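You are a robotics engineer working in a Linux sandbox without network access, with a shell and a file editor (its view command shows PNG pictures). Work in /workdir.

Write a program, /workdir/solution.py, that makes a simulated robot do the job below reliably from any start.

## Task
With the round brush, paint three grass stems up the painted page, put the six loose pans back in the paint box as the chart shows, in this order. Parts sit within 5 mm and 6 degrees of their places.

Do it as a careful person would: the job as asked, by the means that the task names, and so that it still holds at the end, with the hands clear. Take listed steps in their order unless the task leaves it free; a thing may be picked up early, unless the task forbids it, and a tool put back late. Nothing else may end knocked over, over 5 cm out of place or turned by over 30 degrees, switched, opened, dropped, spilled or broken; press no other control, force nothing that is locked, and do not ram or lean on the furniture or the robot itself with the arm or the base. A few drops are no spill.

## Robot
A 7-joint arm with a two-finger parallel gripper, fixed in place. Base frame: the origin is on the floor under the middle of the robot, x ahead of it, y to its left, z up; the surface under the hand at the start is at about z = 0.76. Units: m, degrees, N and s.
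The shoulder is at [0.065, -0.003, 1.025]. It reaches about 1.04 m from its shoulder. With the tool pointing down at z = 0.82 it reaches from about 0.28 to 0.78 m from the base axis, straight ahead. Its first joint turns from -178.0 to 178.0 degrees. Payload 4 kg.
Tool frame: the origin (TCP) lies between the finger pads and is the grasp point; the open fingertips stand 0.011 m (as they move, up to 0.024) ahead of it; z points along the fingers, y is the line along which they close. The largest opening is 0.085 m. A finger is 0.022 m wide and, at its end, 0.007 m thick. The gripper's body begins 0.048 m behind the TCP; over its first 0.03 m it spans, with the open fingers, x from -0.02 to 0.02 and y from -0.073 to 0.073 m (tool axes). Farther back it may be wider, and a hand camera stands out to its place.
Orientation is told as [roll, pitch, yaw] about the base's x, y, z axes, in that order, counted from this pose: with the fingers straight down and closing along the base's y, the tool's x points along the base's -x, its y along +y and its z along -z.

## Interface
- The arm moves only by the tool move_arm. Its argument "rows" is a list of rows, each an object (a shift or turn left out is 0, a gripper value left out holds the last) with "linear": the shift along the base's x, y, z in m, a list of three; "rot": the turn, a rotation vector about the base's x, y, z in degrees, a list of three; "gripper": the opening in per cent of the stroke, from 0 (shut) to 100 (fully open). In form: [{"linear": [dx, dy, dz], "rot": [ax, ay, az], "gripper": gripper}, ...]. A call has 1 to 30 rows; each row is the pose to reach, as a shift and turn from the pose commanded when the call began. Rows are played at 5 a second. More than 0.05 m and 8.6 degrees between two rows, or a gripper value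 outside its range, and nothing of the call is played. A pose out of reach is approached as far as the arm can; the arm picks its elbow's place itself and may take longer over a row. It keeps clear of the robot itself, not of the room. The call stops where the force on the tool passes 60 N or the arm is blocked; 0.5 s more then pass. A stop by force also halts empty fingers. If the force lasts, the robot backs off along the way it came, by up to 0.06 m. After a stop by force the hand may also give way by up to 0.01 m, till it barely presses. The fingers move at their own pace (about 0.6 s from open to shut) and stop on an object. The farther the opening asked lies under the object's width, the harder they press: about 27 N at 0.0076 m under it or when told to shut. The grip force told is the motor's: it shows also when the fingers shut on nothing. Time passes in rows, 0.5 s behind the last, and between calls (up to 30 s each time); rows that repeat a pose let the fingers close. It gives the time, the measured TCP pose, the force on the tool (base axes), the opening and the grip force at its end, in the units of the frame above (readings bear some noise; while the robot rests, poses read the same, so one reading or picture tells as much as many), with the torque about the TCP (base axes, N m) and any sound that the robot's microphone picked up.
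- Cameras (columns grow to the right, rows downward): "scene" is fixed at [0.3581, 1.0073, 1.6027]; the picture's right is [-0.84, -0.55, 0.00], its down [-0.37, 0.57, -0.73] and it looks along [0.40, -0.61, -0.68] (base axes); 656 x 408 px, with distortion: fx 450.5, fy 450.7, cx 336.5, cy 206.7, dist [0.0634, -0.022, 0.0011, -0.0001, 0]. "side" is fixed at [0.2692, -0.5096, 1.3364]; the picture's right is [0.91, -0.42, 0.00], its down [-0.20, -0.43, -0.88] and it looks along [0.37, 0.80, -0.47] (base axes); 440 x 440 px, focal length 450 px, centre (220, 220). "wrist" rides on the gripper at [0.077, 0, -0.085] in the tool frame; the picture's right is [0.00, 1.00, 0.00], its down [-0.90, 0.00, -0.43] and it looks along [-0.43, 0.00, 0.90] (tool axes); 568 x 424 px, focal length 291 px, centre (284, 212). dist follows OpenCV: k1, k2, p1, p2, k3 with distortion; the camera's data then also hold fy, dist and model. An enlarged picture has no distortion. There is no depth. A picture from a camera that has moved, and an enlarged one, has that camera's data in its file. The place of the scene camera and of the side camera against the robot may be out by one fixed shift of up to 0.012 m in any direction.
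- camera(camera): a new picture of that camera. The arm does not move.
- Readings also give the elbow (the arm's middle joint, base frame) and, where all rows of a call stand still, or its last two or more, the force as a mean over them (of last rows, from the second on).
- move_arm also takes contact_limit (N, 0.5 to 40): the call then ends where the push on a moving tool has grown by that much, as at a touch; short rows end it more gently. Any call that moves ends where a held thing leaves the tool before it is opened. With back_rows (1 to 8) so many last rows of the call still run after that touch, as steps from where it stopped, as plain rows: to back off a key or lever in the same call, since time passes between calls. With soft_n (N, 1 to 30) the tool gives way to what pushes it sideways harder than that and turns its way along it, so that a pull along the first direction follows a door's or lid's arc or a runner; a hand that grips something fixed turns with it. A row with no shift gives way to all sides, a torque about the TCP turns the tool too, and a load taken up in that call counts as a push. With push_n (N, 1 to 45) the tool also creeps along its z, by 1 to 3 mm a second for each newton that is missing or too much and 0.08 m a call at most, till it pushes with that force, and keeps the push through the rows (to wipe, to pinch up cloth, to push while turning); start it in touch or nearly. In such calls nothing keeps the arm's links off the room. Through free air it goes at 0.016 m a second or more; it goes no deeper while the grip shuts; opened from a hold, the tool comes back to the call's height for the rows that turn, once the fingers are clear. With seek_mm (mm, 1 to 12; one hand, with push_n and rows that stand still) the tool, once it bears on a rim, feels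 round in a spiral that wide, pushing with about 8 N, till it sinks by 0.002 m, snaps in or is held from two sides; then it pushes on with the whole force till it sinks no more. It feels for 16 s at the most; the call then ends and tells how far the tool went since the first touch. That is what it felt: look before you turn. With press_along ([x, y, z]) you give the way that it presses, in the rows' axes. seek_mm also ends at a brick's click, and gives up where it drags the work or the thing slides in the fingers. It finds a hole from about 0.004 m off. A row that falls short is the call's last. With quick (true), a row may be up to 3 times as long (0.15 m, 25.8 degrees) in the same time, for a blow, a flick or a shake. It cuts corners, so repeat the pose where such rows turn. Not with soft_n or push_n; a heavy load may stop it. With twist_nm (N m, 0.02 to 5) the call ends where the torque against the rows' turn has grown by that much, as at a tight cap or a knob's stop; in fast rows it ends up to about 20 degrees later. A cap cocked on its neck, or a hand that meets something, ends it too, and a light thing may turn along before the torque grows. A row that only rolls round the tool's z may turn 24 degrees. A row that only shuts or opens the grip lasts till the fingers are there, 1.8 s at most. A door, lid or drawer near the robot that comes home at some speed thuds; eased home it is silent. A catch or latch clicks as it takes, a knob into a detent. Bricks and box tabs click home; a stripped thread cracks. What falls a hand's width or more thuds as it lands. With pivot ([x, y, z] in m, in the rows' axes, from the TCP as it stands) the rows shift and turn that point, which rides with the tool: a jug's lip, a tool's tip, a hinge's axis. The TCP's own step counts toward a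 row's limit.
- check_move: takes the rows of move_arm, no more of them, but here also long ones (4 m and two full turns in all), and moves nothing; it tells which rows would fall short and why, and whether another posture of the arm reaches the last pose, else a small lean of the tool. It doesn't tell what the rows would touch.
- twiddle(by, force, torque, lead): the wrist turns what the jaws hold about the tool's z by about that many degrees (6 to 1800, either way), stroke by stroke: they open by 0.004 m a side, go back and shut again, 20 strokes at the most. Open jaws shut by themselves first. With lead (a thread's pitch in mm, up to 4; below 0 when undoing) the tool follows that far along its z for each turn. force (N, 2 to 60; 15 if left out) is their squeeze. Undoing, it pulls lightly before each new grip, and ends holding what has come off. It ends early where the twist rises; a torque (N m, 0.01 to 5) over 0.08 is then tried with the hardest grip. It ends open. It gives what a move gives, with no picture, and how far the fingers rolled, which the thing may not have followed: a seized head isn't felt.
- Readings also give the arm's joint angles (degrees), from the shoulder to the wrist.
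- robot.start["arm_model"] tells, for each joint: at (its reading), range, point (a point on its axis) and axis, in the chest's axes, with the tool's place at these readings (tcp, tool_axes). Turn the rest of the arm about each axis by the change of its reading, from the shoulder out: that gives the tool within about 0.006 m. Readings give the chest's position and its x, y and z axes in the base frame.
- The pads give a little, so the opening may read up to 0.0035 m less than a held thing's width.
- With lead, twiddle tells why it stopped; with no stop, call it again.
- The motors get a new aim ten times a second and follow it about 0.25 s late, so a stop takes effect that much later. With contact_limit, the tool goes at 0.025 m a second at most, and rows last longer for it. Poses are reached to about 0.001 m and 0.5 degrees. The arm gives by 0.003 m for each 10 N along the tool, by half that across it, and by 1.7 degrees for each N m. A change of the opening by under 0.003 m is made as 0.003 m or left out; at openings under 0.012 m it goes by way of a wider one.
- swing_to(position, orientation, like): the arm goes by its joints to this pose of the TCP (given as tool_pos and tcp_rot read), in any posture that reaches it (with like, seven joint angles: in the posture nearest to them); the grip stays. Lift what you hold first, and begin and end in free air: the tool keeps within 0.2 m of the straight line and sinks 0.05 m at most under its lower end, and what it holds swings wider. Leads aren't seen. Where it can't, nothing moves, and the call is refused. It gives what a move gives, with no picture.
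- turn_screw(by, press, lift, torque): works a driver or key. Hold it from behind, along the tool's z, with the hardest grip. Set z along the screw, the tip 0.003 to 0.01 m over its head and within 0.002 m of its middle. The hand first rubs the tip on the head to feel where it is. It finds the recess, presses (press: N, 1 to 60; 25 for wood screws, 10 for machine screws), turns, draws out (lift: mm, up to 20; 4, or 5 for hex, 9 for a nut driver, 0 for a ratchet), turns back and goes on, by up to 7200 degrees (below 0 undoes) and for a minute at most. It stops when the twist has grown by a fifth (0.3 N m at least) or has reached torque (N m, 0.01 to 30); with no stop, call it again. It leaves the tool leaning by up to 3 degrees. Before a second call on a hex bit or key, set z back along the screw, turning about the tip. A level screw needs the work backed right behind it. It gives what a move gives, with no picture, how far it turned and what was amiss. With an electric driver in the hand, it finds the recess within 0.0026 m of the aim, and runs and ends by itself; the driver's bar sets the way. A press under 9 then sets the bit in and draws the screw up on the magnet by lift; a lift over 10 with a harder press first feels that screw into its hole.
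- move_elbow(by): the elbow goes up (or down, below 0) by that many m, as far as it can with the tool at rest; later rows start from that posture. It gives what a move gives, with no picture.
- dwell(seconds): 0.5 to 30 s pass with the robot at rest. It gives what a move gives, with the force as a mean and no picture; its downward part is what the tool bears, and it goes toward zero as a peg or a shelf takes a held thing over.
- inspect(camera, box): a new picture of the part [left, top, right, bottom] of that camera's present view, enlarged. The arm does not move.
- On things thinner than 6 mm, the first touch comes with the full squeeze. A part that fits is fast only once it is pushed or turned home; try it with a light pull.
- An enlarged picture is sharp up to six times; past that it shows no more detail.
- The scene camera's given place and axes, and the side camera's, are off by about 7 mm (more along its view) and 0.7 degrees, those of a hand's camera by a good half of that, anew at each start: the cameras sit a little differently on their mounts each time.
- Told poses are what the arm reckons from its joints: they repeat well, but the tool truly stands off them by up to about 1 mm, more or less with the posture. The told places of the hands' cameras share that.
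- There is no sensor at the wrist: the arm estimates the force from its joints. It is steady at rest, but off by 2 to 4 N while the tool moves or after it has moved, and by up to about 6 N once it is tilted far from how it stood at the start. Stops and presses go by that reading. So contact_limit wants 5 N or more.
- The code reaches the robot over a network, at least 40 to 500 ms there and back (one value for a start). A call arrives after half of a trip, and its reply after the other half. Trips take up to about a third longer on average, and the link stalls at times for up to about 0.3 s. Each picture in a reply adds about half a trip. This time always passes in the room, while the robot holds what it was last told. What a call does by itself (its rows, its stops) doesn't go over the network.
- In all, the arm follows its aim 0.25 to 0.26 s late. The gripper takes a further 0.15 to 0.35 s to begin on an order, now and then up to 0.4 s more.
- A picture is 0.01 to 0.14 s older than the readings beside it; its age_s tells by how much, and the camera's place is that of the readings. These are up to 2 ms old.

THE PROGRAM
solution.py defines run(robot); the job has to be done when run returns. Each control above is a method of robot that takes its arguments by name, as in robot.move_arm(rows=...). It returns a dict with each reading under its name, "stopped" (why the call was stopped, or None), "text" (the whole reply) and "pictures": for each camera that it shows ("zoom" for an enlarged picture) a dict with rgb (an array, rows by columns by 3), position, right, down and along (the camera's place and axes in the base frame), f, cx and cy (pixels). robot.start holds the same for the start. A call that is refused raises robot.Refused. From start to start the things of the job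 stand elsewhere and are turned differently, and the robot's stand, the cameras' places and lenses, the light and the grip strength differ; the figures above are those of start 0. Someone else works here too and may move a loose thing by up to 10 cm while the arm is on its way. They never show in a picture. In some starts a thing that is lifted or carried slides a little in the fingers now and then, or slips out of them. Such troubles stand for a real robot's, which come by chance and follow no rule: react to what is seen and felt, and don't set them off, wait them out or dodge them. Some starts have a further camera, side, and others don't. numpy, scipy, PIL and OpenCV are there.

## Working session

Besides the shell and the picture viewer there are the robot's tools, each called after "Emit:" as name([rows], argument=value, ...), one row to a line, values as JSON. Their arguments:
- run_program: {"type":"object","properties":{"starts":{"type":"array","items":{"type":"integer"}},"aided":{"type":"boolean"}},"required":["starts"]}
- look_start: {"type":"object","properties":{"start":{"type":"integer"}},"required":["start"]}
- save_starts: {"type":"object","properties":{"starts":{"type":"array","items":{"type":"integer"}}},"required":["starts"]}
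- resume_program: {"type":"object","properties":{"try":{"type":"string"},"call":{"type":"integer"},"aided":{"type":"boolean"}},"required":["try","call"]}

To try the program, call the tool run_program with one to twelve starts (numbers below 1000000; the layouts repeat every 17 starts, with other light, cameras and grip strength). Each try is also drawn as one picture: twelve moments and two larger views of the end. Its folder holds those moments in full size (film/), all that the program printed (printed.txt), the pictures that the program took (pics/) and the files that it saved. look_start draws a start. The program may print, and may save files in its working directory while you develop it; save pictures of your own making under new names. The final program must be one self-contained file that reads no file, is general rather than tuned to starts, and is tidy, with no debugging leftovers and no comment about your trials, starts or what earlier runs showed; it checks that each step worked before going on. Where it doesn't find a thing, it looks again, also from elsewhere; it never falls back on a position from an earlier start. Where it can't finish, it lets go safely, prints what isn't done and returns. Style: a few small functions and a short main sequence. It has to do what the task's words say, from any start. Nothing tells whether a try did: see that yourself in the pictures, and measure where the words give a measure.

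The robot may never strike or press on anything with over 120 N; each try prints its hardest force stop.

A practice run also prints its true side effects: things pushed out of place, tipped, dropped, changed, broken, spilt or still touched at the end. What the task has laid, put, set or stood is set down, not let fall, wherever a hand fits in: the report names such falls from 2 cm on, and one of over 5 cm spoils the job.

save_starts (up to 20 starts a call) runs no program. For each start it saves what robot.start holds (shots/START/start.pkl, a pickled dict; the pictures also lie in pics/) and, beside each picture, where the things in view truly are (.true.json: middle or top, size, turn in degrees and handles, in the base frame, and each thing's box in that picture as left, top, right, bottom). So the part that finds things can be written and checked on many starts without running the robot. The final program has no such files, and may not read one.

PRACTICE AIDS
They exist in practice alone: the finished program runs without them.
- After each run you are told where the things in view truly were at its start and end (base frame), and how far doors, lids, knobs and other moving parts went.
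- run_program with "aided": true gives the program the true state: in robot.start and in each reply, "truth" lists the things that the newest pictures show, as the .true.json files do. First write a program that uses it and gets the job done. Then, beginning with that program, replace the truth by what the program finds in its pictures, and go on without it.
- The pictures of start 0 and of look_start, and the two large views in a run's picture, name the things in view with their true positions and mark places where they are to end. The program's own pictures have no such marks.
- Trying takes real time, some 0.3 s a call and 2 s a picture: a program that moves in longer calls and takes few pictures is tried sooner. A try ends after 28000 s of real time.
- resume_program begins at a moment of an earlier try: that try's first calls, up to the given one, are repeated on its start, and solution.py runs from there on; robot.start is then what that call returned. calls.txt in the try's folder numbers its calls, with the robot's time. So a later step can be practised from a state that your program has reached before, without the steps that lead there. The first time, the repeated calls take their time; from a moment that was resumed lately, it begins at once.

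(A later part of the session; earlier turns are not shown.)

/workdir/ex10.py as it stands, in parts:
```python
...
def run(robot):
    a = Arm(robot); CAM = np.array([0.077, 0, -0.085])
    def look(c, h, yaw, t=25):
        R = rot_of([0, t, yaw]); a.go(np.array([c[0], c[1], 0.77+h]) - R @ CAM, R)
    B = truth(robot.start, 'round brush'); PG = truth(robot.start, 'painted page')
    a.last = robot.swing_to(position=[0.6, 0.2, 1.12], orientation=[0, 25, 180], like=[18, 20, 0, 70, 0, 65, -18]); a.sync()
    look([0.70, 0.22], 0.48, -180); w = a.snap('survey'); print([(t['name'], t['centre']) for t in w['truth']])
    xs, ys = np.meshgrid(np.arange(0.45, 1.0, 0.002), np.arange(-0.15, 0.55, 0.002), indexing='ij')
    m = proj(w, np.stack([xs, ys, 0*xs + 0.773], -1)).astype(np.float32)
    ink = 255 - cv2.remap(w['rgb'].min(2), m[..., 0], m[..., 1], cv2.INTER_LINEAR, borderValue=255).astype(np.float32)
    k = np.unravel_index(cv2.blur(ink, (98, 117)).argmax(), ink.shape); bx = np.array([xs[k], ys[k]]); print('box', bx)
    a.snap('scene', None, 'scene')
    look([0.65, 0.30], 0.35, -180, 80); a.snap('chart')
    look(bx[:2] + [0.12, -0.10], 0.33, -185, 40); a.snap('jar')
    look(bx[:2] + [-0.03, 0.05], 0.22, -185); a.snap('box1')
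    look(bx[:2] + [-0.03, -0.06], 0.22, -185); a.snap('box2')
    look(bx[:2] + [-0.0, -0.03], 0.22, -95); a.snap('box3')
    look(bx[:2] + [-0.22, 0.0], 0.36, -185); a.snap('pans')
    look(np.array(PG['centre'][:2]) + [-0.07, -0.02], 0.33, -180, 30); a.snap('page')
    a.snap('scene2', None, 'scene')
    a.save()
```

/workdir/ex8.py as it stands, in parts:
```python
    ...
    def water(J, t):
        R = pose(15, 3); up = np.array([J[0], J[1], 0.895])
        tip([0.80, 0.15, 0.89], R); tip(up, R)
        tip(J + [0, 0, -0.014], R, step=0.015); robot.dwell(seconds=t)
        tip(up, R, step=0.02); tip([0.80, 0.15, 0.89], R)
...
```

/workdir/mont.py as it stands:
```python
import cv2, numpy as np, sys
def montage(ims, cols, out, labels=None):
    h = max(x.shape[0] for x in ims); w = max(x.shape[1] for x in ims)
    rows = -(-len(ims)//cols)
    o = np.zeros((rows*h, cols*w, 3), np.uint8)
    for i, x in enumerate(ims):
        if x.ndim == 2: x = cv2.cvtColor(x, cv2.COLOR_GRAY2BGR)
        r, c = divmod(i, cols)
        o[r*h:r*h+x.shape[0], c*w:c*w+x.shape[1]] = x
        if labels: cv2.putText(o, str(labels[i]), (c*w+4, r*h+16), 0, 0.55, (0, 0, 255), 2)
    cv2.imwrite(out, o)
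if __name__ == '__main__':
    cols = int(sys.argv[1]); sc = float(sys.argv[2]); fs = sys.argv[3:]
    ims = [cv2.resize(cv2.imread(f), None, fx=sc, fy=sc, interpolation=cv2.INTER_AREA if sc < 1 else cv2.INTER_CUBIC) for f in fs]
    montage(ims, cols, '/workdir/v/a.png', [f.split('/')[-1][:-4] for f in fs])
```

View /workdir/v/b.png

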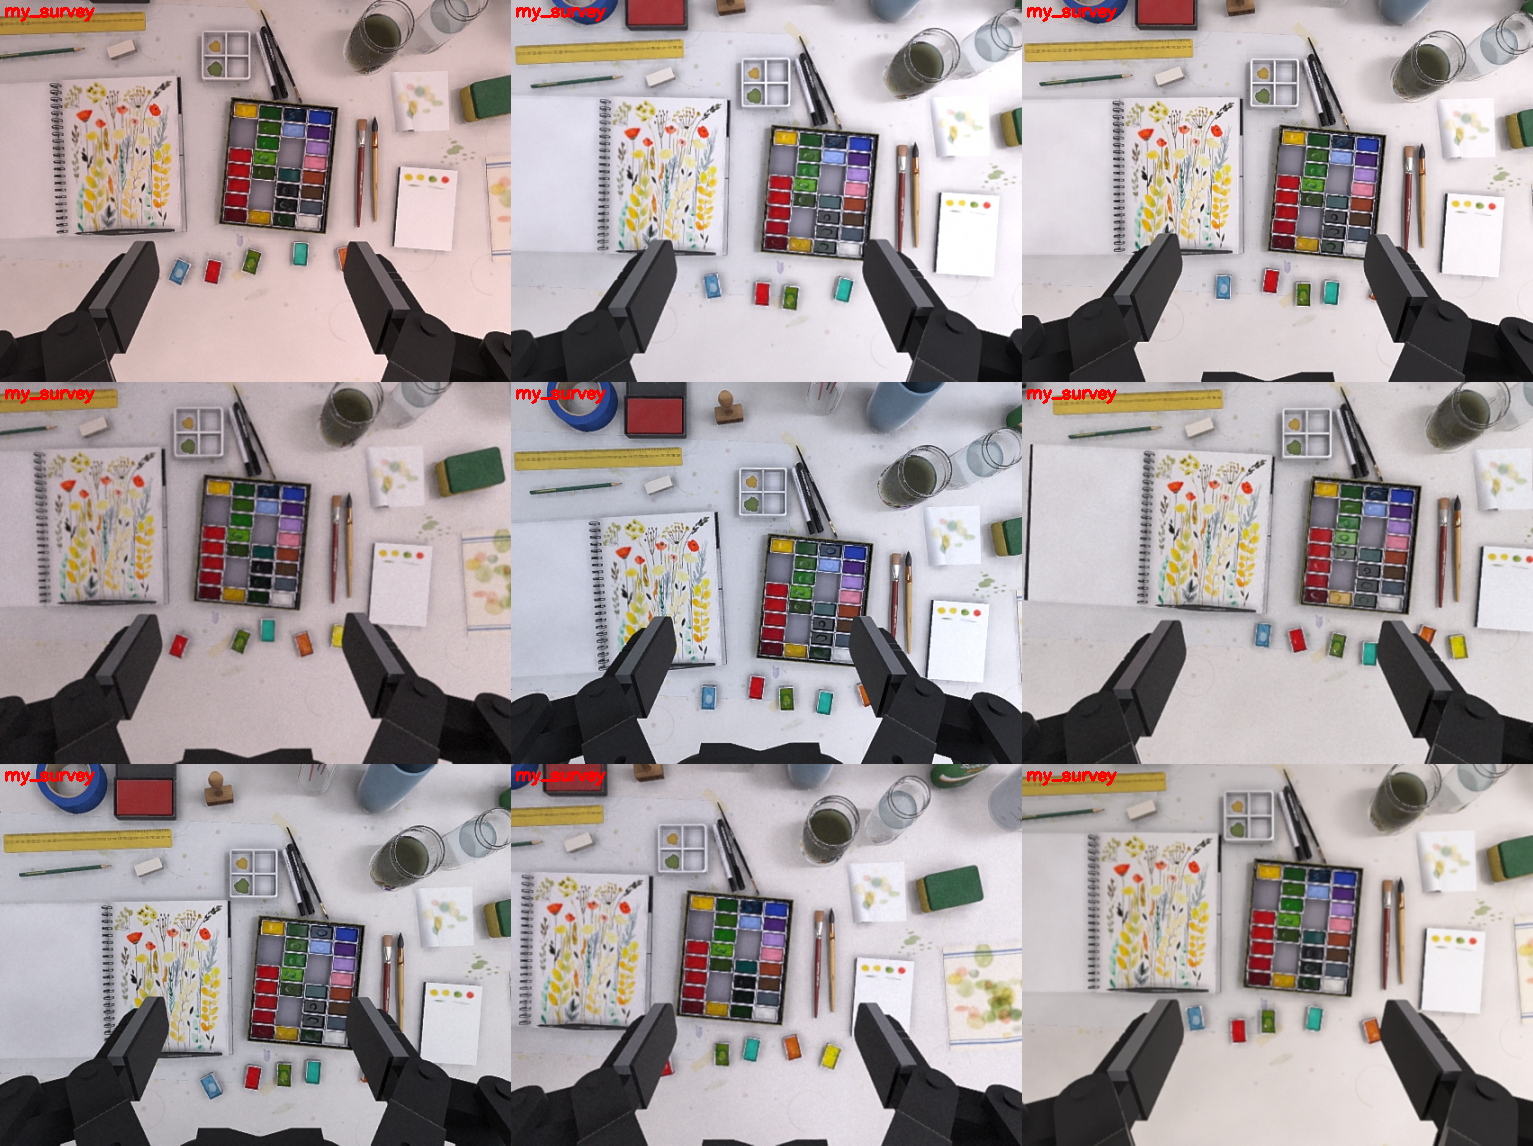

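View /workdir/v/a.png

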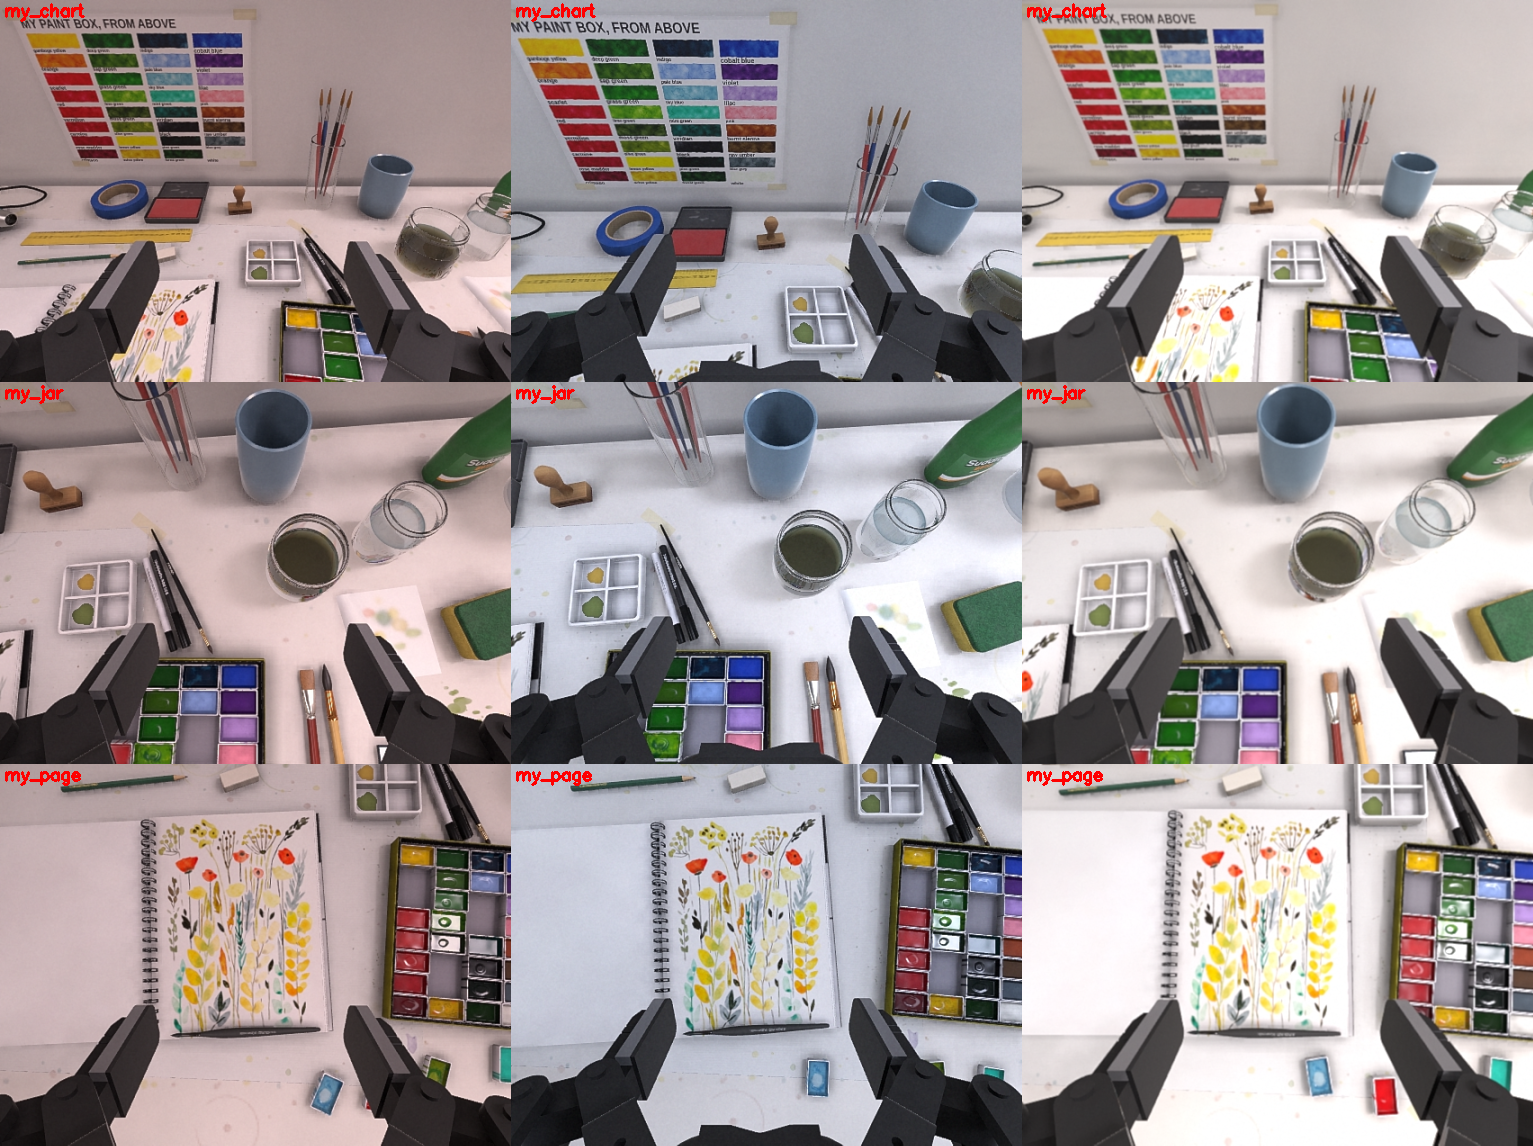

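```bash
cd /workdir; grep '^go' runs/008_start0/printed.txt | sed -E 's/-> .* q /q /' | awk 'NR<=30' ; python mont.py 3 0.9 runs/003_start0/my_brush.png runs/003_start0/my_brush_a.png runs/003_start0/my_brush_b.png runs/008_start0/my_over.png runs/008_start0/my_lifted.png runs/008_start0/my_Aa.png runs/008_start0/my_Ab.png runs/008_start0/my_page.png runs/009_start0/my_scene2.png
```

```text
go [0.6205 0.431  0.875 ] [ -0. -20.  92.] q [29.6, 56.5, -0.4, 50.5, -19.5, 64.7, -110.8] t 13.8
go [0.6207 0.4647 0.8258] [ -0. -20.  92.] q [32.2, 62.4, -0.1, 46.8, -19.9, 62.1, -112.2] t 15.4
go [0.6207 0.4647 0.7958] [ -0. -20.  92.] q [32.0, 64.4, -0.4, 48.1, -20.2, 59.0, -111.0] t 16.9
go [0.6207 0.4647 0.7958] [ -0. -20.  92.] q [32.0, 64.4, -0.4, 48.1, -20.2, 59.0, -111.0] t 19.0
go [0.6207 0.4647 0.8958] [ -0. -20.  92.] q [32.5, 59.0, 0.9, 41.1, -19.5, 70.9, -115.2] t 20.8
go [0.62 0.3  0.95] [  0.   0. 150.] q [27.7, 50.3, -0.9, 45.8, 0.4, 84.1, -58.1] t 23.4
go [0.7808 0.1449 0.9623] [   0.   70. -165.] q [29.7, 45.0, 31.2, 107.3, 21.5, -43.7, -33.9] t 26.4
go [0.9358 0.0099 0.9583] [   0.   70. -165.] q [4.6, 57.5, 22.0, 72.0, 51.7, -35.3, -57.0] t 28.3
go [0.9358 0.0099 0.8743] [   0.   70. -165.] q [5.4, 65.9, 23.7, 72.1, 40.3, -40.5, -48.0] t 30.1
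go [0.9358 0.0099 0.9583] [   0.   70. -165.] q [4.9, 57.5, 22.7, 72.2, 51.4, -35.5, -57.3] t 34.1
go [0.7808 0.1449 0.9623] [   0.   70. -165.] q [29.2, 44.9, 30.6, 107.5, 21.3, -43.8, -33.2] t 36.1
go [0.7648 0.1909 0.9003] [   0.   70. -165.] q [35.4, 52.8, 30.2, 109.0, 9.0, -49.2, -28.6] t 37.1
go [0.7648 0.1909 0.8543] [   0.   70. -165.] q [35.2, 59.4, 29.8, 108.0, 6.1, -54.0, -28.8] t 38.4
go [0.7648 0.1909 0.8443] [   0.   70. -165.] q [35.1, 60.0, 29.6, 107.8, 5.6, -54.6, -28.5] t 43.0
go [0.7648 0.1909 0.9003] [   0.   70. -165.] q [35.2, 52.9, 29.9, 108.9, 8.9, -49.3, -28.3] t 48.6
go [0.64   0.3762 0.9013] [  0.  70. -90.] q [20.3, 62.1, 23.4, 75.6, 83.9, -84.4, -47.1] t 51.4
go [0.64   0.3762 0.8553] [  0.  70. -90.] q [19.5, 66.8, 22.0, 74.7, 82.5, -83.5, -43.2] t 52.9
go [0.64   0.3762 0.8453] [  0.  70. -90.] q [19.4, 67.2, 21.7, 74.5, 82.4, -83.5, -42.8] t 56.8
go [0.64   0.3762 0.8507] [  0.  70. -90.] q [19.4, 67.2, 21.7, 74.4, 82.4, -83.5, -42.8] t 57.6
go [0.76   0.3762 0.8507] [  0.  70. -90.] q [12.4, 82.1, 22.7, 32.9, 84.4, -82.9, -68.6] t 63.2
go [0.76   0.3762 0.8907] [  0.  70. -90.] q [12.6, 78.5, 23.1, 34.1, 85.1, -83.9, -71.0] t 64.4
go [0.7808 0.1449 0.9623] [   0.   70. -165.] q [29.2, 45.0, 30.5, 107.4, 21.2, -43.7, -32.8] t 67.6
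go [0.9358 0.0099 0.9583] [   0.   70. -165.] q [5.1, 57.7, 23.2, 72.2, 51.2, -35.8, -57.4] t 69.6
go [0.9358 0.0099 0.8743] [   0.   70. -165.] q [5.8, 66.1, 24.5, 72.0, 40.3, -40.8, -48.7] t 71.5
go [0.9358 0.0099 0.9583] [   0.   70. -165.] q [5.2, 57.7, 23.4, 72.1, 51.4, -35.8, -57.8] t 75.3
go [0.7808 0.1449 0.9623] [   0.   70. -165.] q [28.6, 44.8, 29.7, 107.3, 21.1, -43.6, -32.6] t 77.3
go [0.7648 0.1909 0.9003] [   0.   70. -165.] q [35.6, 53.2, 30.8, 109.0, 9.2, -49.4, -29.3] t 78.3
go [0.7648 0.1909 0.8543] [   0.   70. -165.] q [35.5, 59.6, 30.5, 108.0, 6.6, -54.0, -29.7] t 79.6
go [0.7648 0.1909 0.8443] [   0.   70. -165.] q [35.6, 60.2, 30.4, 107.9, 6.0, -54.7, -29.5] t 83.0
go [0.7648 0.1909 0.9003] [   0.   70. -165.] q [35.6, 53.1, 30.6, 109.0, 9.4, -49.5, -29.3] t 88.7
```

View /workdir/v/a.png

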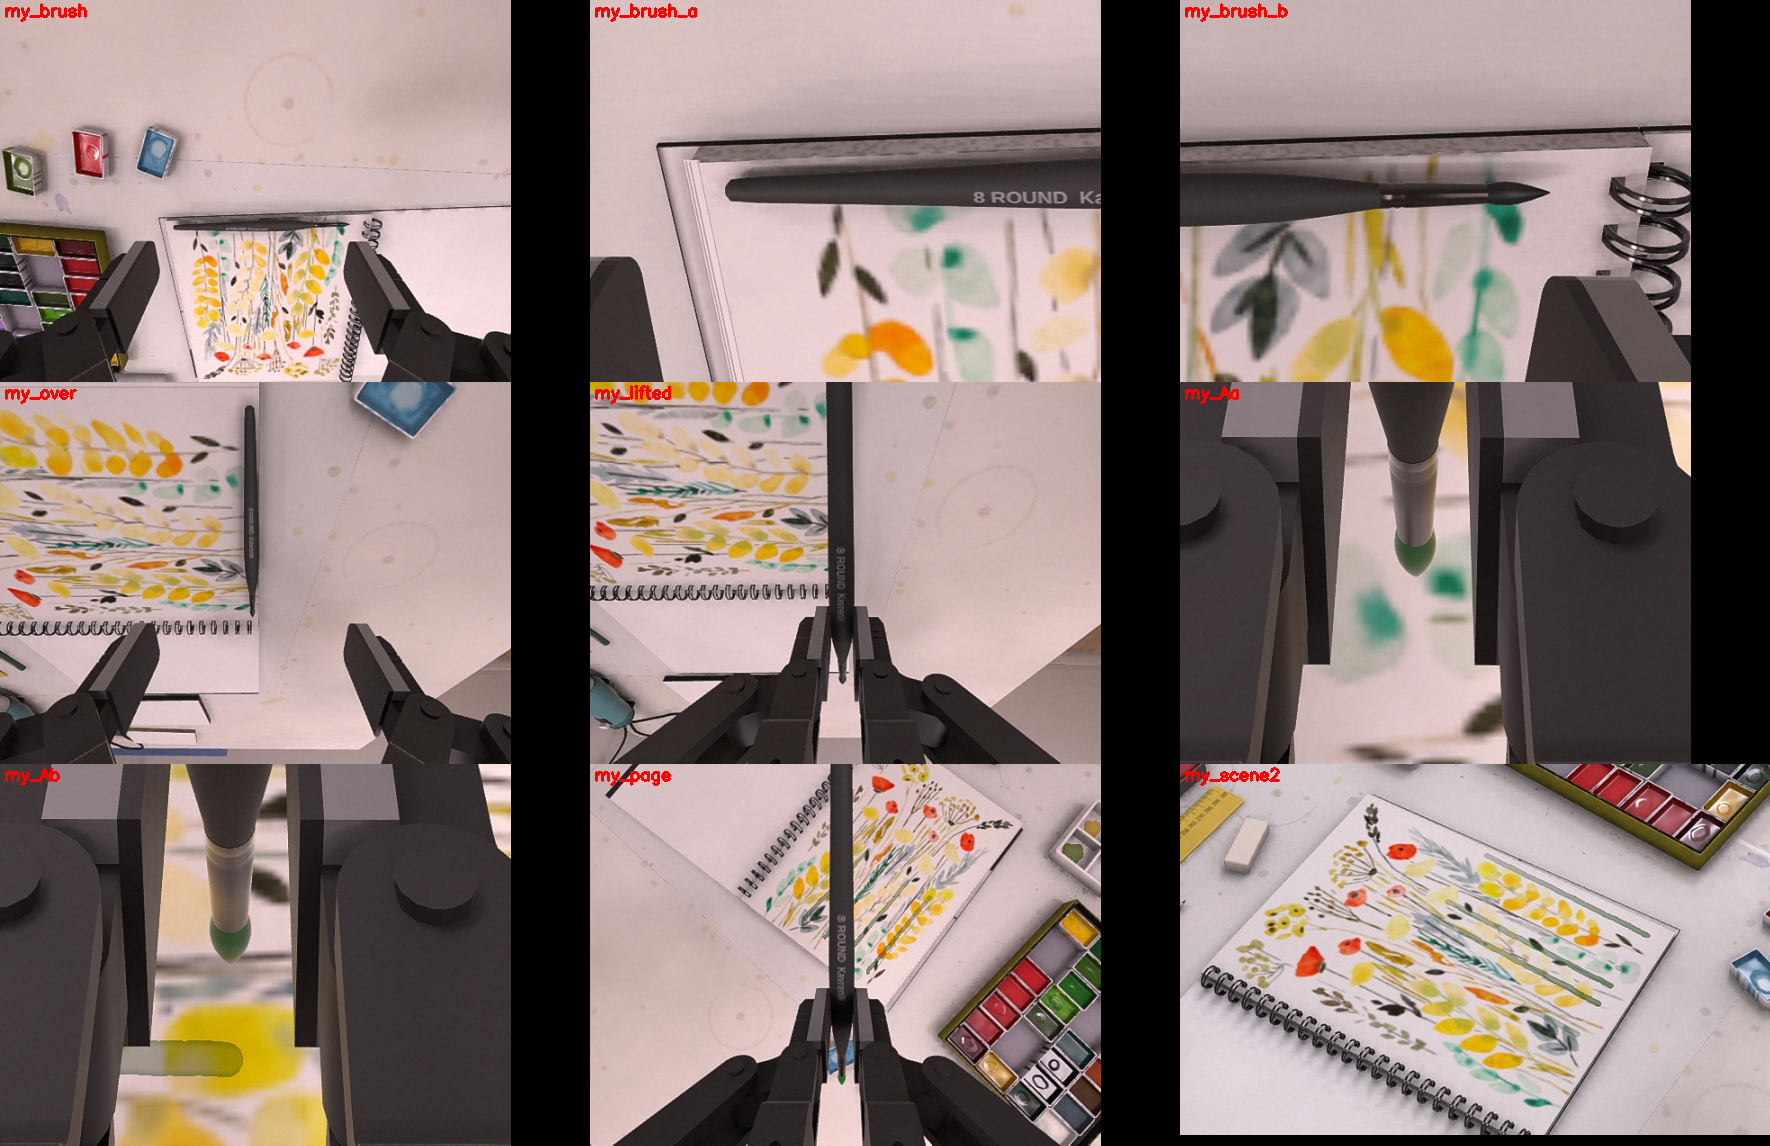

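```bash
cd /workdir; mkdir -p src; cat > src/a_head.py <<'EOF'
"""Paint three grass stems up the painted page, then put the loose pans back as the chart shows."""
import cv2
import numpy as np
from scipy.ndimage import gaussian_filter1d
from scipy.optimize import least_squares, linear_sum_assignment
from scipy.spatial.transform import Rotation

# Heights and sizes of the things, in m.
TABLE = 0.76
PAN = np.array([0.0266, 0.0439, 0.010])
HOLLOW = PAN[:2] - 0.0024
BOX = np.array([0.235, 0.197])
ROWS, COLUMNS, PITCH = 8, 4, np.array([0.0272, 0.045])
PAN_TOPS, BOX_RIM, PAINT = TABLE + 0.013, TABLE + 0.019, TABLE + 0.009
PAGE, PAPER = np.array([0.29, 0.21]), TABLE + 0.009
JAR_RADIUS, WATER, OVER_JARS = 0.039, TABLE + 0.046, TABLE + 0.135
BRUSH_LENGTH, BRUSH_AXIS = 0.182, PAPER + 0.006
BRUSH_SHAPE = ([0, 0.008, 0.015, 0.041, 0.055, 0.072, 0.090, 0.135, 0.182],  # way from the tip
               [0, 0.005, 0.0035, 0.005, 0.010, 0.012, 0.012, 0.010, 0.005])  # thickness there


class Trouble(Exception):
    """A step did not work."""


class Pose:
    """A frame: calling it takes points from that frame to the outer one."""

    def __init__(self, p=(0, 0, 0), rpy=(0, 0, 0), R=None):
        self.p = np.array(p, float)
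        self.R = Rotation.from_euler('xyz', rpy, degrees=True).as_matrix() if R is None else R

    def __call__(self, points):
        return np.asarray(points) @ self.R.T + self.p

    def __matmul__(self, other):
        return Pose(self(other.p), R=self.R @ other.R)

    def inv(self):
        return Pose(-self.p @ self.R, R=self.R.T)

    def up(self, dz):
        return Pose(self.p + [0, 0, dz], R=self.R)

    @property
    def yaw(self):
        return np.degrees(np.arctan2(self.R[1, 0], self.R[0, 0]))

    @property
    def tilt(self):
        return np.degrees(np.arccos(min(1, self.R[2, 2])))


def level(p, yaw=0, z=None):
    return Pose([p[0], p[1], p[2] if z is None else z], [0, 0, yaw])


EOF
cat > src/b_see.py <<'EOF'
# ---------------------------------------------------------------- seeing

class View:
    """A white-balanced picture of the wrist camera, with the camera's pose."""

    def __init__(self, picture, mount, gap):
        axes = np.array([picture['right'], picture['down'], picture['along']])
        self.camera = Pose(picture['position'], R=axes.T) @ mount
        self.f, self.centre, self.gap = picture['f'], np.array([picture['cx'], picture['cy']]), gap
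        rgb = picture['rgb'].astype(np.float32)
        pale = rgb.min(2)
        self.rgb = rgb / np.maximum(rgb[pale >= np.percentile(pale, 92)].mean(0), 1)

    def rays(self, points):
        q = self.camera.inv()(points)
        return q[..., :2] / np.maximum(q[..., 2:], 1e-3)

    def sees(self, points):
        """Which points are in the picture and not behind the fingers."""
        ray = self.rays(points)
        pixel = self.centre + self.f * ray
        inside = ((pixel > 1) & (pixel < np.array(self.rgb.shape[1::-1]) - 1)).all(-1)
        between = (abs(ray[..., 0]) < 3.7 * self.gap - 0.04) & (ray[..., 1] < 0.6)
        return inside & ((ray[..., 1] < 0.12) | between)

    def colours(self, points, grain=0):
        """The colours at a two-dimensional array of points, evened out over `grain` metres."""
        pixel = (self.centre + self.f * self.rays(points) - 0.5).astype(np.float32)
        sigma = 0.4 * grain * self.f / np.linalg.norm(points.mean((0, 1)) - self.camera.p)
        rgb = cv2.GaussianBlur(self.rgb, (0, 0), sigma) if sigma > 0.4 else self.rgb
        return cv2.remap(rgb, pixel, None, cv2.INTER_LINEAR, borderMode=cv2.BORDER_REPLICATE)


def lattice(size, step):
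    """Points that cover a rectangle round the origin."""
    counts = np.round(np.broadcast_to(size, 2) / step / 2).astype(int)
    x, y = np.meshgrid(*[np.arange(-n, n + 1) for n in counts], indexing='ij')
    return np.dstack([x, y, 0 * x]) * np.append(np.broadcast_to(step, 2), 0)


def within(points, size):
    return (abs(points[..., :2]) < np.asarray(size) / 2).all(-1)


def ramp(values, low, high):
    return np.clip((values - low) / (high - low), 0, 1)


def paleness(rgb):
    return rgb.min(-1)


def ink(rgb):
    return ramp(rgb.min(-1), 0.7, 0.4)


def darkness(rgb):
    return ramp(rgb.max(-1), 0.65, 0.35)


def colourfulness(rgb):
    return ramp(np.ptp(rgb, axis=-1), 0.08, 0.25)


def match(view, feature, template, step, around, span, yaws):
    """Slide and turn a template over the plane of `around`; gives its best pose and score."""
    template = template.astype(np.float32)
    grid = lattice((np.array(template.shape[:2]) - 1) * step + 2 * np.asarray(span), step)
    best = (around, 0)
    for yaw in yaws:
        frame = around @ level((0, 0, 0), yaw)
        points = frame(grid)
        seen = (feature(view.colours(points, step)).T * view.sees(points).T).T.astype(np.float32)
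        contrast = cv2.matchTemplate(seen, template, cv2.TM_CCOEFF) / (template.var() * template.size)
        score = np.minimum(cv2.matchTemplate(seen, template, cv2.TM_CCOEFF_NORMED), 4 * contrast)
        i, j = np.unravel_index(score.argmax(), score.shape)
        if score[i, j] > best[1]:
            best = frame @ Pose(grid[i + len(template) // 2, j + template.shape[1] // 2]), score[i, j]
    return best


def spot_box(view, around):
    grid = lattice(BOX + 0.04, 0.004)
    return match(view, ink, within(grid, BOX), 0.004, level(around, z=PAN_TOPS), 0.4, range(-30, 31, 3))


def spot_rims(view, box):
    """The lattice of the pans' white rims."""
    grid = lattice(PITCH * [ROWS, COLUMNS] + 0.008, 0.001)
    off = abs((grid[..., :2] / PITCH + 0.5) % 1 - 0.5) * PITCH
    rims = np.exp(-(off.min(-1) / 0.0014) ** 2) * within(grid, PITCH * [ROWS, COLUMNS] + 0.001)
    return match(view, paleness, rims, 0.001, box, 0.014, np.arange(-4, 4.1, 0.5))


def spot_page(view, around, span, yaws):
    """A sheet full of colour, with the dark spiral along its left side."""
    def feature(rgb):
        dark = darkness(rgb)
        return cv2.blur(np.dstack([colourfulness(rgb) * (1 - dark), dark]), (3, 3))
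    grid = lattice(PAGE + [0.02, 0.05], 0.003)
    spiral = within(grid - [0, PAGE[1] / 2 + 0.004, 0], [PAGE[0], 0.012])
    template = np.dstack([within(grid, PAGE - [0.015, 0.025]), 2.0 * spiral])
    return match(view, feature, template, 0.003, around, span, yaws)


def spot_jar(view, around, span):
    """The murky disc of the water."""
    def murk(rgb):
        return darkness(rgb) * ramp(np.ptp(rgb, axis=-1), 0.25, 0.15) * ramp(rgb[..., 1] - rgb[..., 2], -0.01, 0.03)
    disc = np.linalg.norm(lattice(3 * JAR_RADIUS, 0.003), axis=-1) < JAR_RADIUS
    return match(view, murk, disc, 0.003, level(around, z=WATER), span, [0])


def spot_brush(view, around, span, yaws, step):
    """The brush's middle, with x towards its tip."""
    grid = lattice([BRUSH_LENGTH + 0.02, 0.026], step)
    thickness = np.interp(BRUSH_LENGTH / 2 - grid[..., 0], *BRUSH_SHAPE, left=-1, right=-1)
    template = ramp(thickness / 2 - abs(grid[..., 1]), -step / 2, step / 2)
    return match(view, darkness, template, step, around, span, yaws)


def fit_pan(view, pose, reach=0.0025, level_only=True):
    """Fit the inner edge of a pan's white rim. Gives the pose of its top and the share of edge that fits."""
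    normals = np.repeat([[1, 0, 0], [-1, 0, 0], [0, 1, 0], [0, -1, 0]], 14, axis=0)
    along = np.tile(np.linspace(-0.8, 0.8, 14), 4)[:, None] * abs(normals[:, [1, 0, 2]])
    outline = (normals + along) * np.append(HOLLOW / 2, 0)
    free = np.eye(6)[[0, 1, 5]] if level_only else np.eye(6)

    def moved(x):
        x = x @ free
        return pose @ Pose(x[:3] / 1000, x[3:])

    def misses(x):
        inward = moved(x).inv()
        eye, hits = inward(view.camera.p), inward(edge)
        hits = eye + (hits - eye) * (eye[2] / (eye[2] - hits[:, 2:]))
        return 1000 * ((hits - outline) * normals).sum(1)

    for width in (reach, 0.0012, 0.0008):
        offsets = np.arange(-width, width, 0.00005)
        scans = pose(outline[:, None] + normals[:, None] * offsets[:, None])
        slope = gaussian_filter1d(paleness(view.colours(scans)), 4, axis=1, order=1, mode='nearest')
        edge = scans[np.arange(len(scans)), slope.argmax(1)]
        weight = ramp(slope.max(1), 0.002, 0.008)
        x = least_squares(lambda x: np.append(weight * misses(x), 0.02 * x), np.zeros(len(free)),
                          loss='cauchy', f_scale=width * 200).x
        fits = weight * (abs(misses(x)) < 0.35)
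        pose = moved(x)
    return pose, np.sort(fits.reshape(4, -1).mean(1))[:2].mean()


def paint_colour(view, pose):
    """The colour in a pan's hollow, leaving out what glares."""
    rgb = view.colours(pose(lattice(HOLLOW - 0.003, 0.001))).reshape(-1, 3)
    return np.median(rgb[paleness(rgb) <= np.percentile(paleness(rgb), 40)], axis=0)


def cell_pose(box, cell):
    return box @ Pose([((ROWS - 1) / 2 - cell[0]) * PITCH[0], ((COLUMNS - 1) / 2 - cell[1]) * PITCH[1], 0])


EOF
cat > t3.py <<'EOF'
import pickle, time, sys
exec(open('src/a_head.py').read() + open('src/b_see.py').read())
np.set_printoptions(precision=4, suppress=True)
def load(s, run='011'): return pickle.load(open(f'runs/{run}_start{s}/out.pkl', 'rb'))
def V(p, m=Pose()): return View(p, m, p['gap'])
def tr(p, n): 
    t = [t for t in p['truth'] if t['name'] == n]
    return t[0] if t else None
if __name__ == '__main__':
  for s in (0,1,3,5,8,10,13,14,16):
    D = load(s); v = V(D['survey']); t0 = time.time()
    box, sb = spot_box(v, (0.7, 0.2)); t1 = time.time()
    page, sp = spot_page(v, level((0.7, 0.3, PAPER)), 0.35, range(-24, 25, 3)); t2 = time.time()
    jar, sj = spot_jar(v, (0.75, 0.2), 0.45)
    print(s, 'box', box.p[:2], round(box.yaw), round(sb, 2), 'page', page.p[:2] - tr(D['survey'], 'painted page')['centre'][:2], round(page.yaw), round(sp, 2), 'jar', jar.p[:2] - box.p[:2], round(sj, 2), round(t1-t0, 1), round(t2-t1, 1))
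    v = V(D['page']); page, sp = spot_page(v, page, 0.02, np.arange(-4, 4.1, 1)); B = tr(D['survey'], 'round brush')
    t0 = time.time()
    br, sbr = spot_brush(v, page.up(0.006), 0.26, range(0, 180, 4), 0.002)
    res = [spot_brush(v, br, 0.03, np.arange(-3, 3.1, 0.5) + f, 0.001) for f in (0, 180)]
    print('    page', page.p[:2] - tr(D['survey'], 'painted page')['centre'][:2], round(page.yaw), round(sp, 2), 'brush', B['yaw'], round(sbr, 2), [(b.p[:2] - B['centre'][:2], round(b.yaw, 1), round(float(sc), 3)) for b, sc in res], round(time.time()-t0, 1))
    if s not in (3, 5):
        j2, sj = spot_jar(V(D['jar']), jar.p, 0.05); print('    jar', j2.p[:2] - jar.p[:2], round(sj, 2))
EOF
python t3.py
```

```text
0 box [0.7421 0.1795] -6 0.83 page [0.0071 0.0057] 3 0.44 jar [ 0.1129 -0.3575] 0.83 0.3 0.7
    page [0.0221 0.0065] 3 0.43 brush 92.0 0.89 [(array([0.0003, 0.0037]), np.float64(92.0), 0.928), (array([ 0.0009, -0.0143]), np.float64(-88.0), 0.896)] 1.0
    jar [0.024 0.   ] 0.31
1 box [0.6925 0.1284] -6 0.72 page [ 0.036 -0.   ] 0 0.39 jar [ 0.2105 -0.1624] 0.83 0.3 0.7
    page [0.03   0.0001] -1 0.41 brush 88.0 0.86 [(array([-0.0013, -0.0011]), np.float64(88.5), 0.926), (array([-0.0018, -0.0201]), np.float64(-91.5), 0.887)] 1.0
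    jar [ 0.003 -0.006] 0.9
3 box [0.6929 0.1324] -6 0.73 page [0.038 0.006] 0 0.39 jar [ 0.2041 -0.1574] 0.85 0.3 0.7
    page [0.023  0.0057] 1 0.42 brush 90.0 0.89 [(array([0.0009, 0.0055]), np.float64(90.0), 0.91), (array([ 0.0009, -0.0135]), np.float64(-90.0), 0.868)] 0.9
5 box [0.7471 0.2272] -6 0.83 page [0.0246 0.0014] 3 0.39 jar [ 0.2069 -0.1562] 0.83 0.3 0.7
    page [0.0245 0.0044] 3 0.4 brush 90.0 0.93 [(array([0.0046, 0.0016]), np.float64(90.5), 0.93), (array([ 0.0048, -0.0174]), np.float64(-89.5), 0.902)] 1.0
8 box [0.6452 0.1374] -6 0.72 page [0.0249 0.0042] 3 0.31 jar [ 0.2038 -0.1624] 0.85 0.3 0.7
    page [0.0249 0.0042] 4 0.42 brush 93.0 0.86 [(array([0.0012, 0.0056]), np.float64(93.5), 0.909), (array([ 0.0022, -0.0144]), np.float64(-87.0), 0.873)] 0.9
    jar [ 0.006 -0.006] 0.89
10 box [0.7427 0.0708] -6 0.7 page [0.0007 0.0005] -3 0.43 jar [ 0.2083 -0.1558] 0.81 0.4 0.7
    page [0.0187 0.0002] -1 0.42 brush 87.0 0.86 [(array([-0.0024, -0.0015]), np.float64(86.5), 0.915), (array([-0.0036, -0.0205]), np.float64(-93.5), 0.877)] 1.0
    jar [ 0.003 -0.006] 0.9
13 box [0.6453 0.1358] -9 0.69 page [0.024  0.0006] 3 0.31 jar [ 0.2037 -0.1608] 0.86 0.3 0.7
    page [0.0239 0.0036] 1 0.42 brush 90.0 0.84 [(array([0.0018, 0.0044]), np.float64(90.5), 0.919), (array([ 0.002 , -0.0156]), np.float64(-89.5), 0.875)] 1.0
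    jar [ 0.006 -0.009] 0.9
14 box [0.692  0.2773] -6 0.77 page [ 0.064 -0.   ] 0 0.35 jar [ 0.208  -0.1613] 0.87 0.3 0.7
    page [0.043  0.0007] -2 0.37 brush 88.0 0.82 [(array([0.    , 0.0027]), np.float64(88.0), 0.912), (array([-0.0006, -0.0153]), np.float64(-92.0), 0.883)] 1.0
    jar [0.003 0.   ] 0.91
16 box [0.7456 0.1751] -6 0.76 page [0.004 0.006] 0 0.42 jar [ 0.2084 -0.1581] 0.82 0.3 0.7
    page [0.0191 0.0035] 2 0.39 brush 89.0 0.86 [(array([-0.0019, -0.0005]), np.float64(89.5), 0.913), (array([-0.0021, -0.0195]), np.float64(-90.5), 0.885)] 1.0
    jar [ 0.003 -0.009] 0.89
```

```bash
cd /workdir; python - <<'EOF'
import re
s = open('src/b_see.py').read()
a = s.index('def spot_page'); b = s.index('def spot_brush')
s = s[:a] + '''def spot_page(view, around, span, yaws):
    """A sheet with paint scattered all over it, and not as solidly coloured as the box."""
    def scattered(rgb):
        marks = np.maximum(colourfulness(rgb), darkness(rgb))
        return ramp(cv2.blur(marks, (5, 5)), 0.03, 0.15) * ramp(cv2.blur(marks, (25, 25)), 0.75, 0.55)
    sheet = within(lattice(PAGE + 0.04, 0.003) - [0, 0.007, 0], PAGE + [0.005, 0.012])
    return match(view, scattered, sheet, 0.003, around, span, yaws)


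def spot_jar(view, around, span):
    """The murky, olive disc of the water."""
    def murk(rgb):
        red, green, blue = np.moveaxis(rgb, -1, 0)
        return darkness(rgb) * ramp(abs(red - green), 0.09, 0.05) * ramp(green - blue, 0.01, 0.04)
    disc = np.linalg.norm(lattice(3 * JAR_RADIUS, 0.003), axis=-1) < JAR_RADIUS
    return match(view, murk, disc, 0.003, level(around, z=WATER), span, [0])


''' + s[b:]
open('src/b_see.py', 'w').write(s)
EOF
cat > t4.py <<'EOF'
from t3 import *
for s in (0,1,3,5,8,10,13,14,16):
    D = load(s); v = V(D['survey']); c = tr(D['survey'], 'painted page')['centre'][:2]
    page, sp = spot_page(v, level((0.7, 0.3, PAPER)), 0.35, range(-24, 25, 3))
    jar, sj = spot_jar(v, (0.75, 0.2), 0.45); box, sb = spot_box(v, (0.7, 0.2))
    p2, s2 = spot_page(V(D['page']), page, 0.03, np.arange(-4, 4.1, 1))
    print(s, 'page', page.p[:2] - c, round(page.yaw), round(sp, 2), p2.p[:2] - c, round(p2.yaw), round(s2, 2), tr(D['survey'], 'round brush')['yaw'] - 90, 'jar', jar.p[:2] - box.p[:2], round(sj, 2), v.colours(jar(lattice(0.03, 0.003))).mean((0, 1)))
    if s in (3, 5): continue
    for n in ('box1', 'box2', 'box3'):
        v = V(D[n]); t0 = time.time()
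        g, sg = spot_rims(v, box); t1 = time.time()
        Q = np.zeros((8, 4)); 
        for cell in np.ndindex(8, 4):
            p = cell_pose(g, cell)
            Q[cell] = fit_pan(v, p)[1] if v.sees(p(lattice(PAN[:2], PAN[:2]/2))).all() else -1
        print('   ', n, g.p[:2], round(g.yaw, 1), round(sg, 2), round(t1-t0, 1), round(time.time()-t1, 1), ' | '.join(''.join('-' if q < 0 else str(min(9, int(q*10))) for q in Q[:, j]) for j in range(4)))
EOF
python t4.py
```

```text
0 page [0.0034 0.0155] 6 0.46 [-0.0023  0.0092] 3 0.51 2.0 jar [ 0.2149 -0.1655] 0.77 [0.218  0.2096 0.1637]
    box1 [0.7412 0.1806] -5.5 0.44 0.2 0.2 50097759 | 99978009 | 96007--- | 55353---
    box2 [0.7412 0.1806] -5.5 0.42 0.2 0.2 50089--- | 69978--- | 97005--- | 74535659
    box3 [0.7399 0.1777] -5.5 0.45 0.2 0.3 90065699 | 65558008 | 94009999 | --899---
1 page [-0.016  -0.2868] -6 0.42 [ 0.0146 -0.2861] -10 0.3 -2.0 jar [ 0.2135 -0.1654] 0.74 [0.2738 0.2681 0.2319]
    box1 [0.6902 0.1256] -5.0 0.47 0.2 0.3 70054959 | 89979009 | 850099-- | 985999--
    box2 [0.6903 0.1266] -5.5 0.41 0.2 0.2 70065--- | 99959--- | 89009--- | 89656967
    box3 [0.6923 0.1264] -5.0 0.46 0.2 0.3 90099997 | 99979009 | 96005999 | --4599--
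3 page [-0.0091  0.0139] 6 0.4 [-0.0061  0.0142] 5 0.5 0.0 jar [ 0.2071 -0.1604] 0.78 [0.2657 0.2615 0.2246]
5 page [-0.0018  0.0136] 6 0.46 [-0.0016  0.0076] 2 0.49 0.0 jar [ 0.2129 -0.1622] 0.79 [0.2286 0.2216 0.1725]
8 page [ 0.0039 -0.2816] -12 0.34 [ 0.0344 -0.2841] -16 0.35 3.0 jar [ 0.2038 -0.1654] 0.76 [0.254  0.2543 0.2169]
    box1 [0.6405 0.1308] -5.5 0.17 0.2 0.3 30044404 | 15101000 | 240035-- | 013203--
    box2 [0.6382 0.128 ] -5.5 0.17 0.2 0.2 20022--- | 12132--- | 49001--- | 31202200
    box3 [0.639  0.1259] -5.5 0.22 0.2 0.3 00033224 | 10221006 | 11002400 | --0400--
10 page [-0.005  0.007] 0 0.47 [-0.005  0.007] -1 0.5 -3.0 jar [ 0.2113 -0.1618] 0.75 [0.2974 0.289  0.2548]
    box1 [0.741 0.074] -5.5 0.27 0.2 0.3 40004904 | 55603002 | 530009-- | 541011--
    box2 [0.7413 0.077 ] -5.5 0.32 0.2 0.2 70064--- | 95969--- | 55006--- | 58005783
    box3 [0.7415 0.079 ] -5.5 0.3 0.2 0.3 40005987 | 25909008 | 23008999 | --407---
13 page [ 0.0186 -0.2505] -6 0.36 [ 0.0481 -0.2557] -10 0.38 0.0 jar [ 0.2067 -0.1668] 0.79 [0.272  0.2694 0.2283]
    box1 [0.6406 0.1292] -5.5 0.32 0.2 0.3 50034531 | 23453005 | 540053-- | 534442--
    box2 [0.6403 0.1262] -5.5 0.3 0.2 0.3 50045--- | 33374--- | 34005--- | 43514434
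    box3 [0.6415 0.1281] -5.5 0.37 0.2 0.3 50033455 | 23365005 | 45003333 | --5435--
14 page [-0.0085 -0.0295] -3 0.34 [-0.006   0.0005] 1 0.43 -2.0 jar [ 0.208  -0.1613] 0.82 [0.2244 0.2212 0.1714]
    box1 [0.6891 0.2785] -5.5 0.39 0.2 0.3 30003211 | 32040005 | 230033-- | 055452--
    box2 [0.689  0.2765] -5.0 0.35 0.2 0.3 50032--- | 11030--- | 01003030 | 24531034
    box3 [0.6908 0.2744] -5.0 0.38 0.2 0.3 10000001 | 00022004 | 02000013 | --3454--
16 page [-0.001   0.0159] 3 0.44 [-0.0037  0.0098] 2 0.48 -1.0 jar [ 0.2114 -0.1611] 0.78 [0.2662 0.2581 0.2195]
    box1 [0.7424 0.1724] -5.0 0.2 0.2 0.3 00047914 | 29505001 | 000056-- | 191255--
    box2 [0.7427 0.1754] -5.0 0.19 0.2 0.3 00013--- | 08926--- | 00009940 | 59079990
    box3 [0.7399 0.1786] -4.5 0.18 0.2 0.3 00000000 | 00004000 | 10008792 | --035---
```

```bash
cd /workdir; cat > t5.py <<'EOF'
from t3 import *
from mont import montage
ims = []
def show(x): return (np.clip(x, 0, 1)*255).astype(np.uint8)[::-1, ::-1, ::-1] if x.ndim == 3 else (np.clip(x, 0, 1)*255).astype(np.uint8)[::-1, ::-1]
for s in (8, 14, 16):
    D = load(s); v = V(D['survey']); box, sb = spot_box(v, (0.7, 0.2))
    w = V(D['box1']); g, sg = spot_rims(w, box)
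    ims.append(show(w.colours(g(lattice(0.25, 0.0005)))*0.9))
    pts = level((0.7, 0.3, PAPER))(lattice([0.5, 0.5], 0.003)); rgb = v.colours(pts, 0.003)
    marks = np.maximum(colourfulness(rgb), darkness(rgb))
    ims.append(cv2.resize(show(marks), (500, 500)))
    ims.append(cv2.resize(show(ramp(cv2.blur(marks, (5, 5)), 0.03, 0.15) * ramp(cv2.blur(marks, (25, 25)), 0.75, 0.55)), (500, 500)))
montage(ims, 3, 'v/a.png')
EOF
python t5.py
```

```text
(no output)
```

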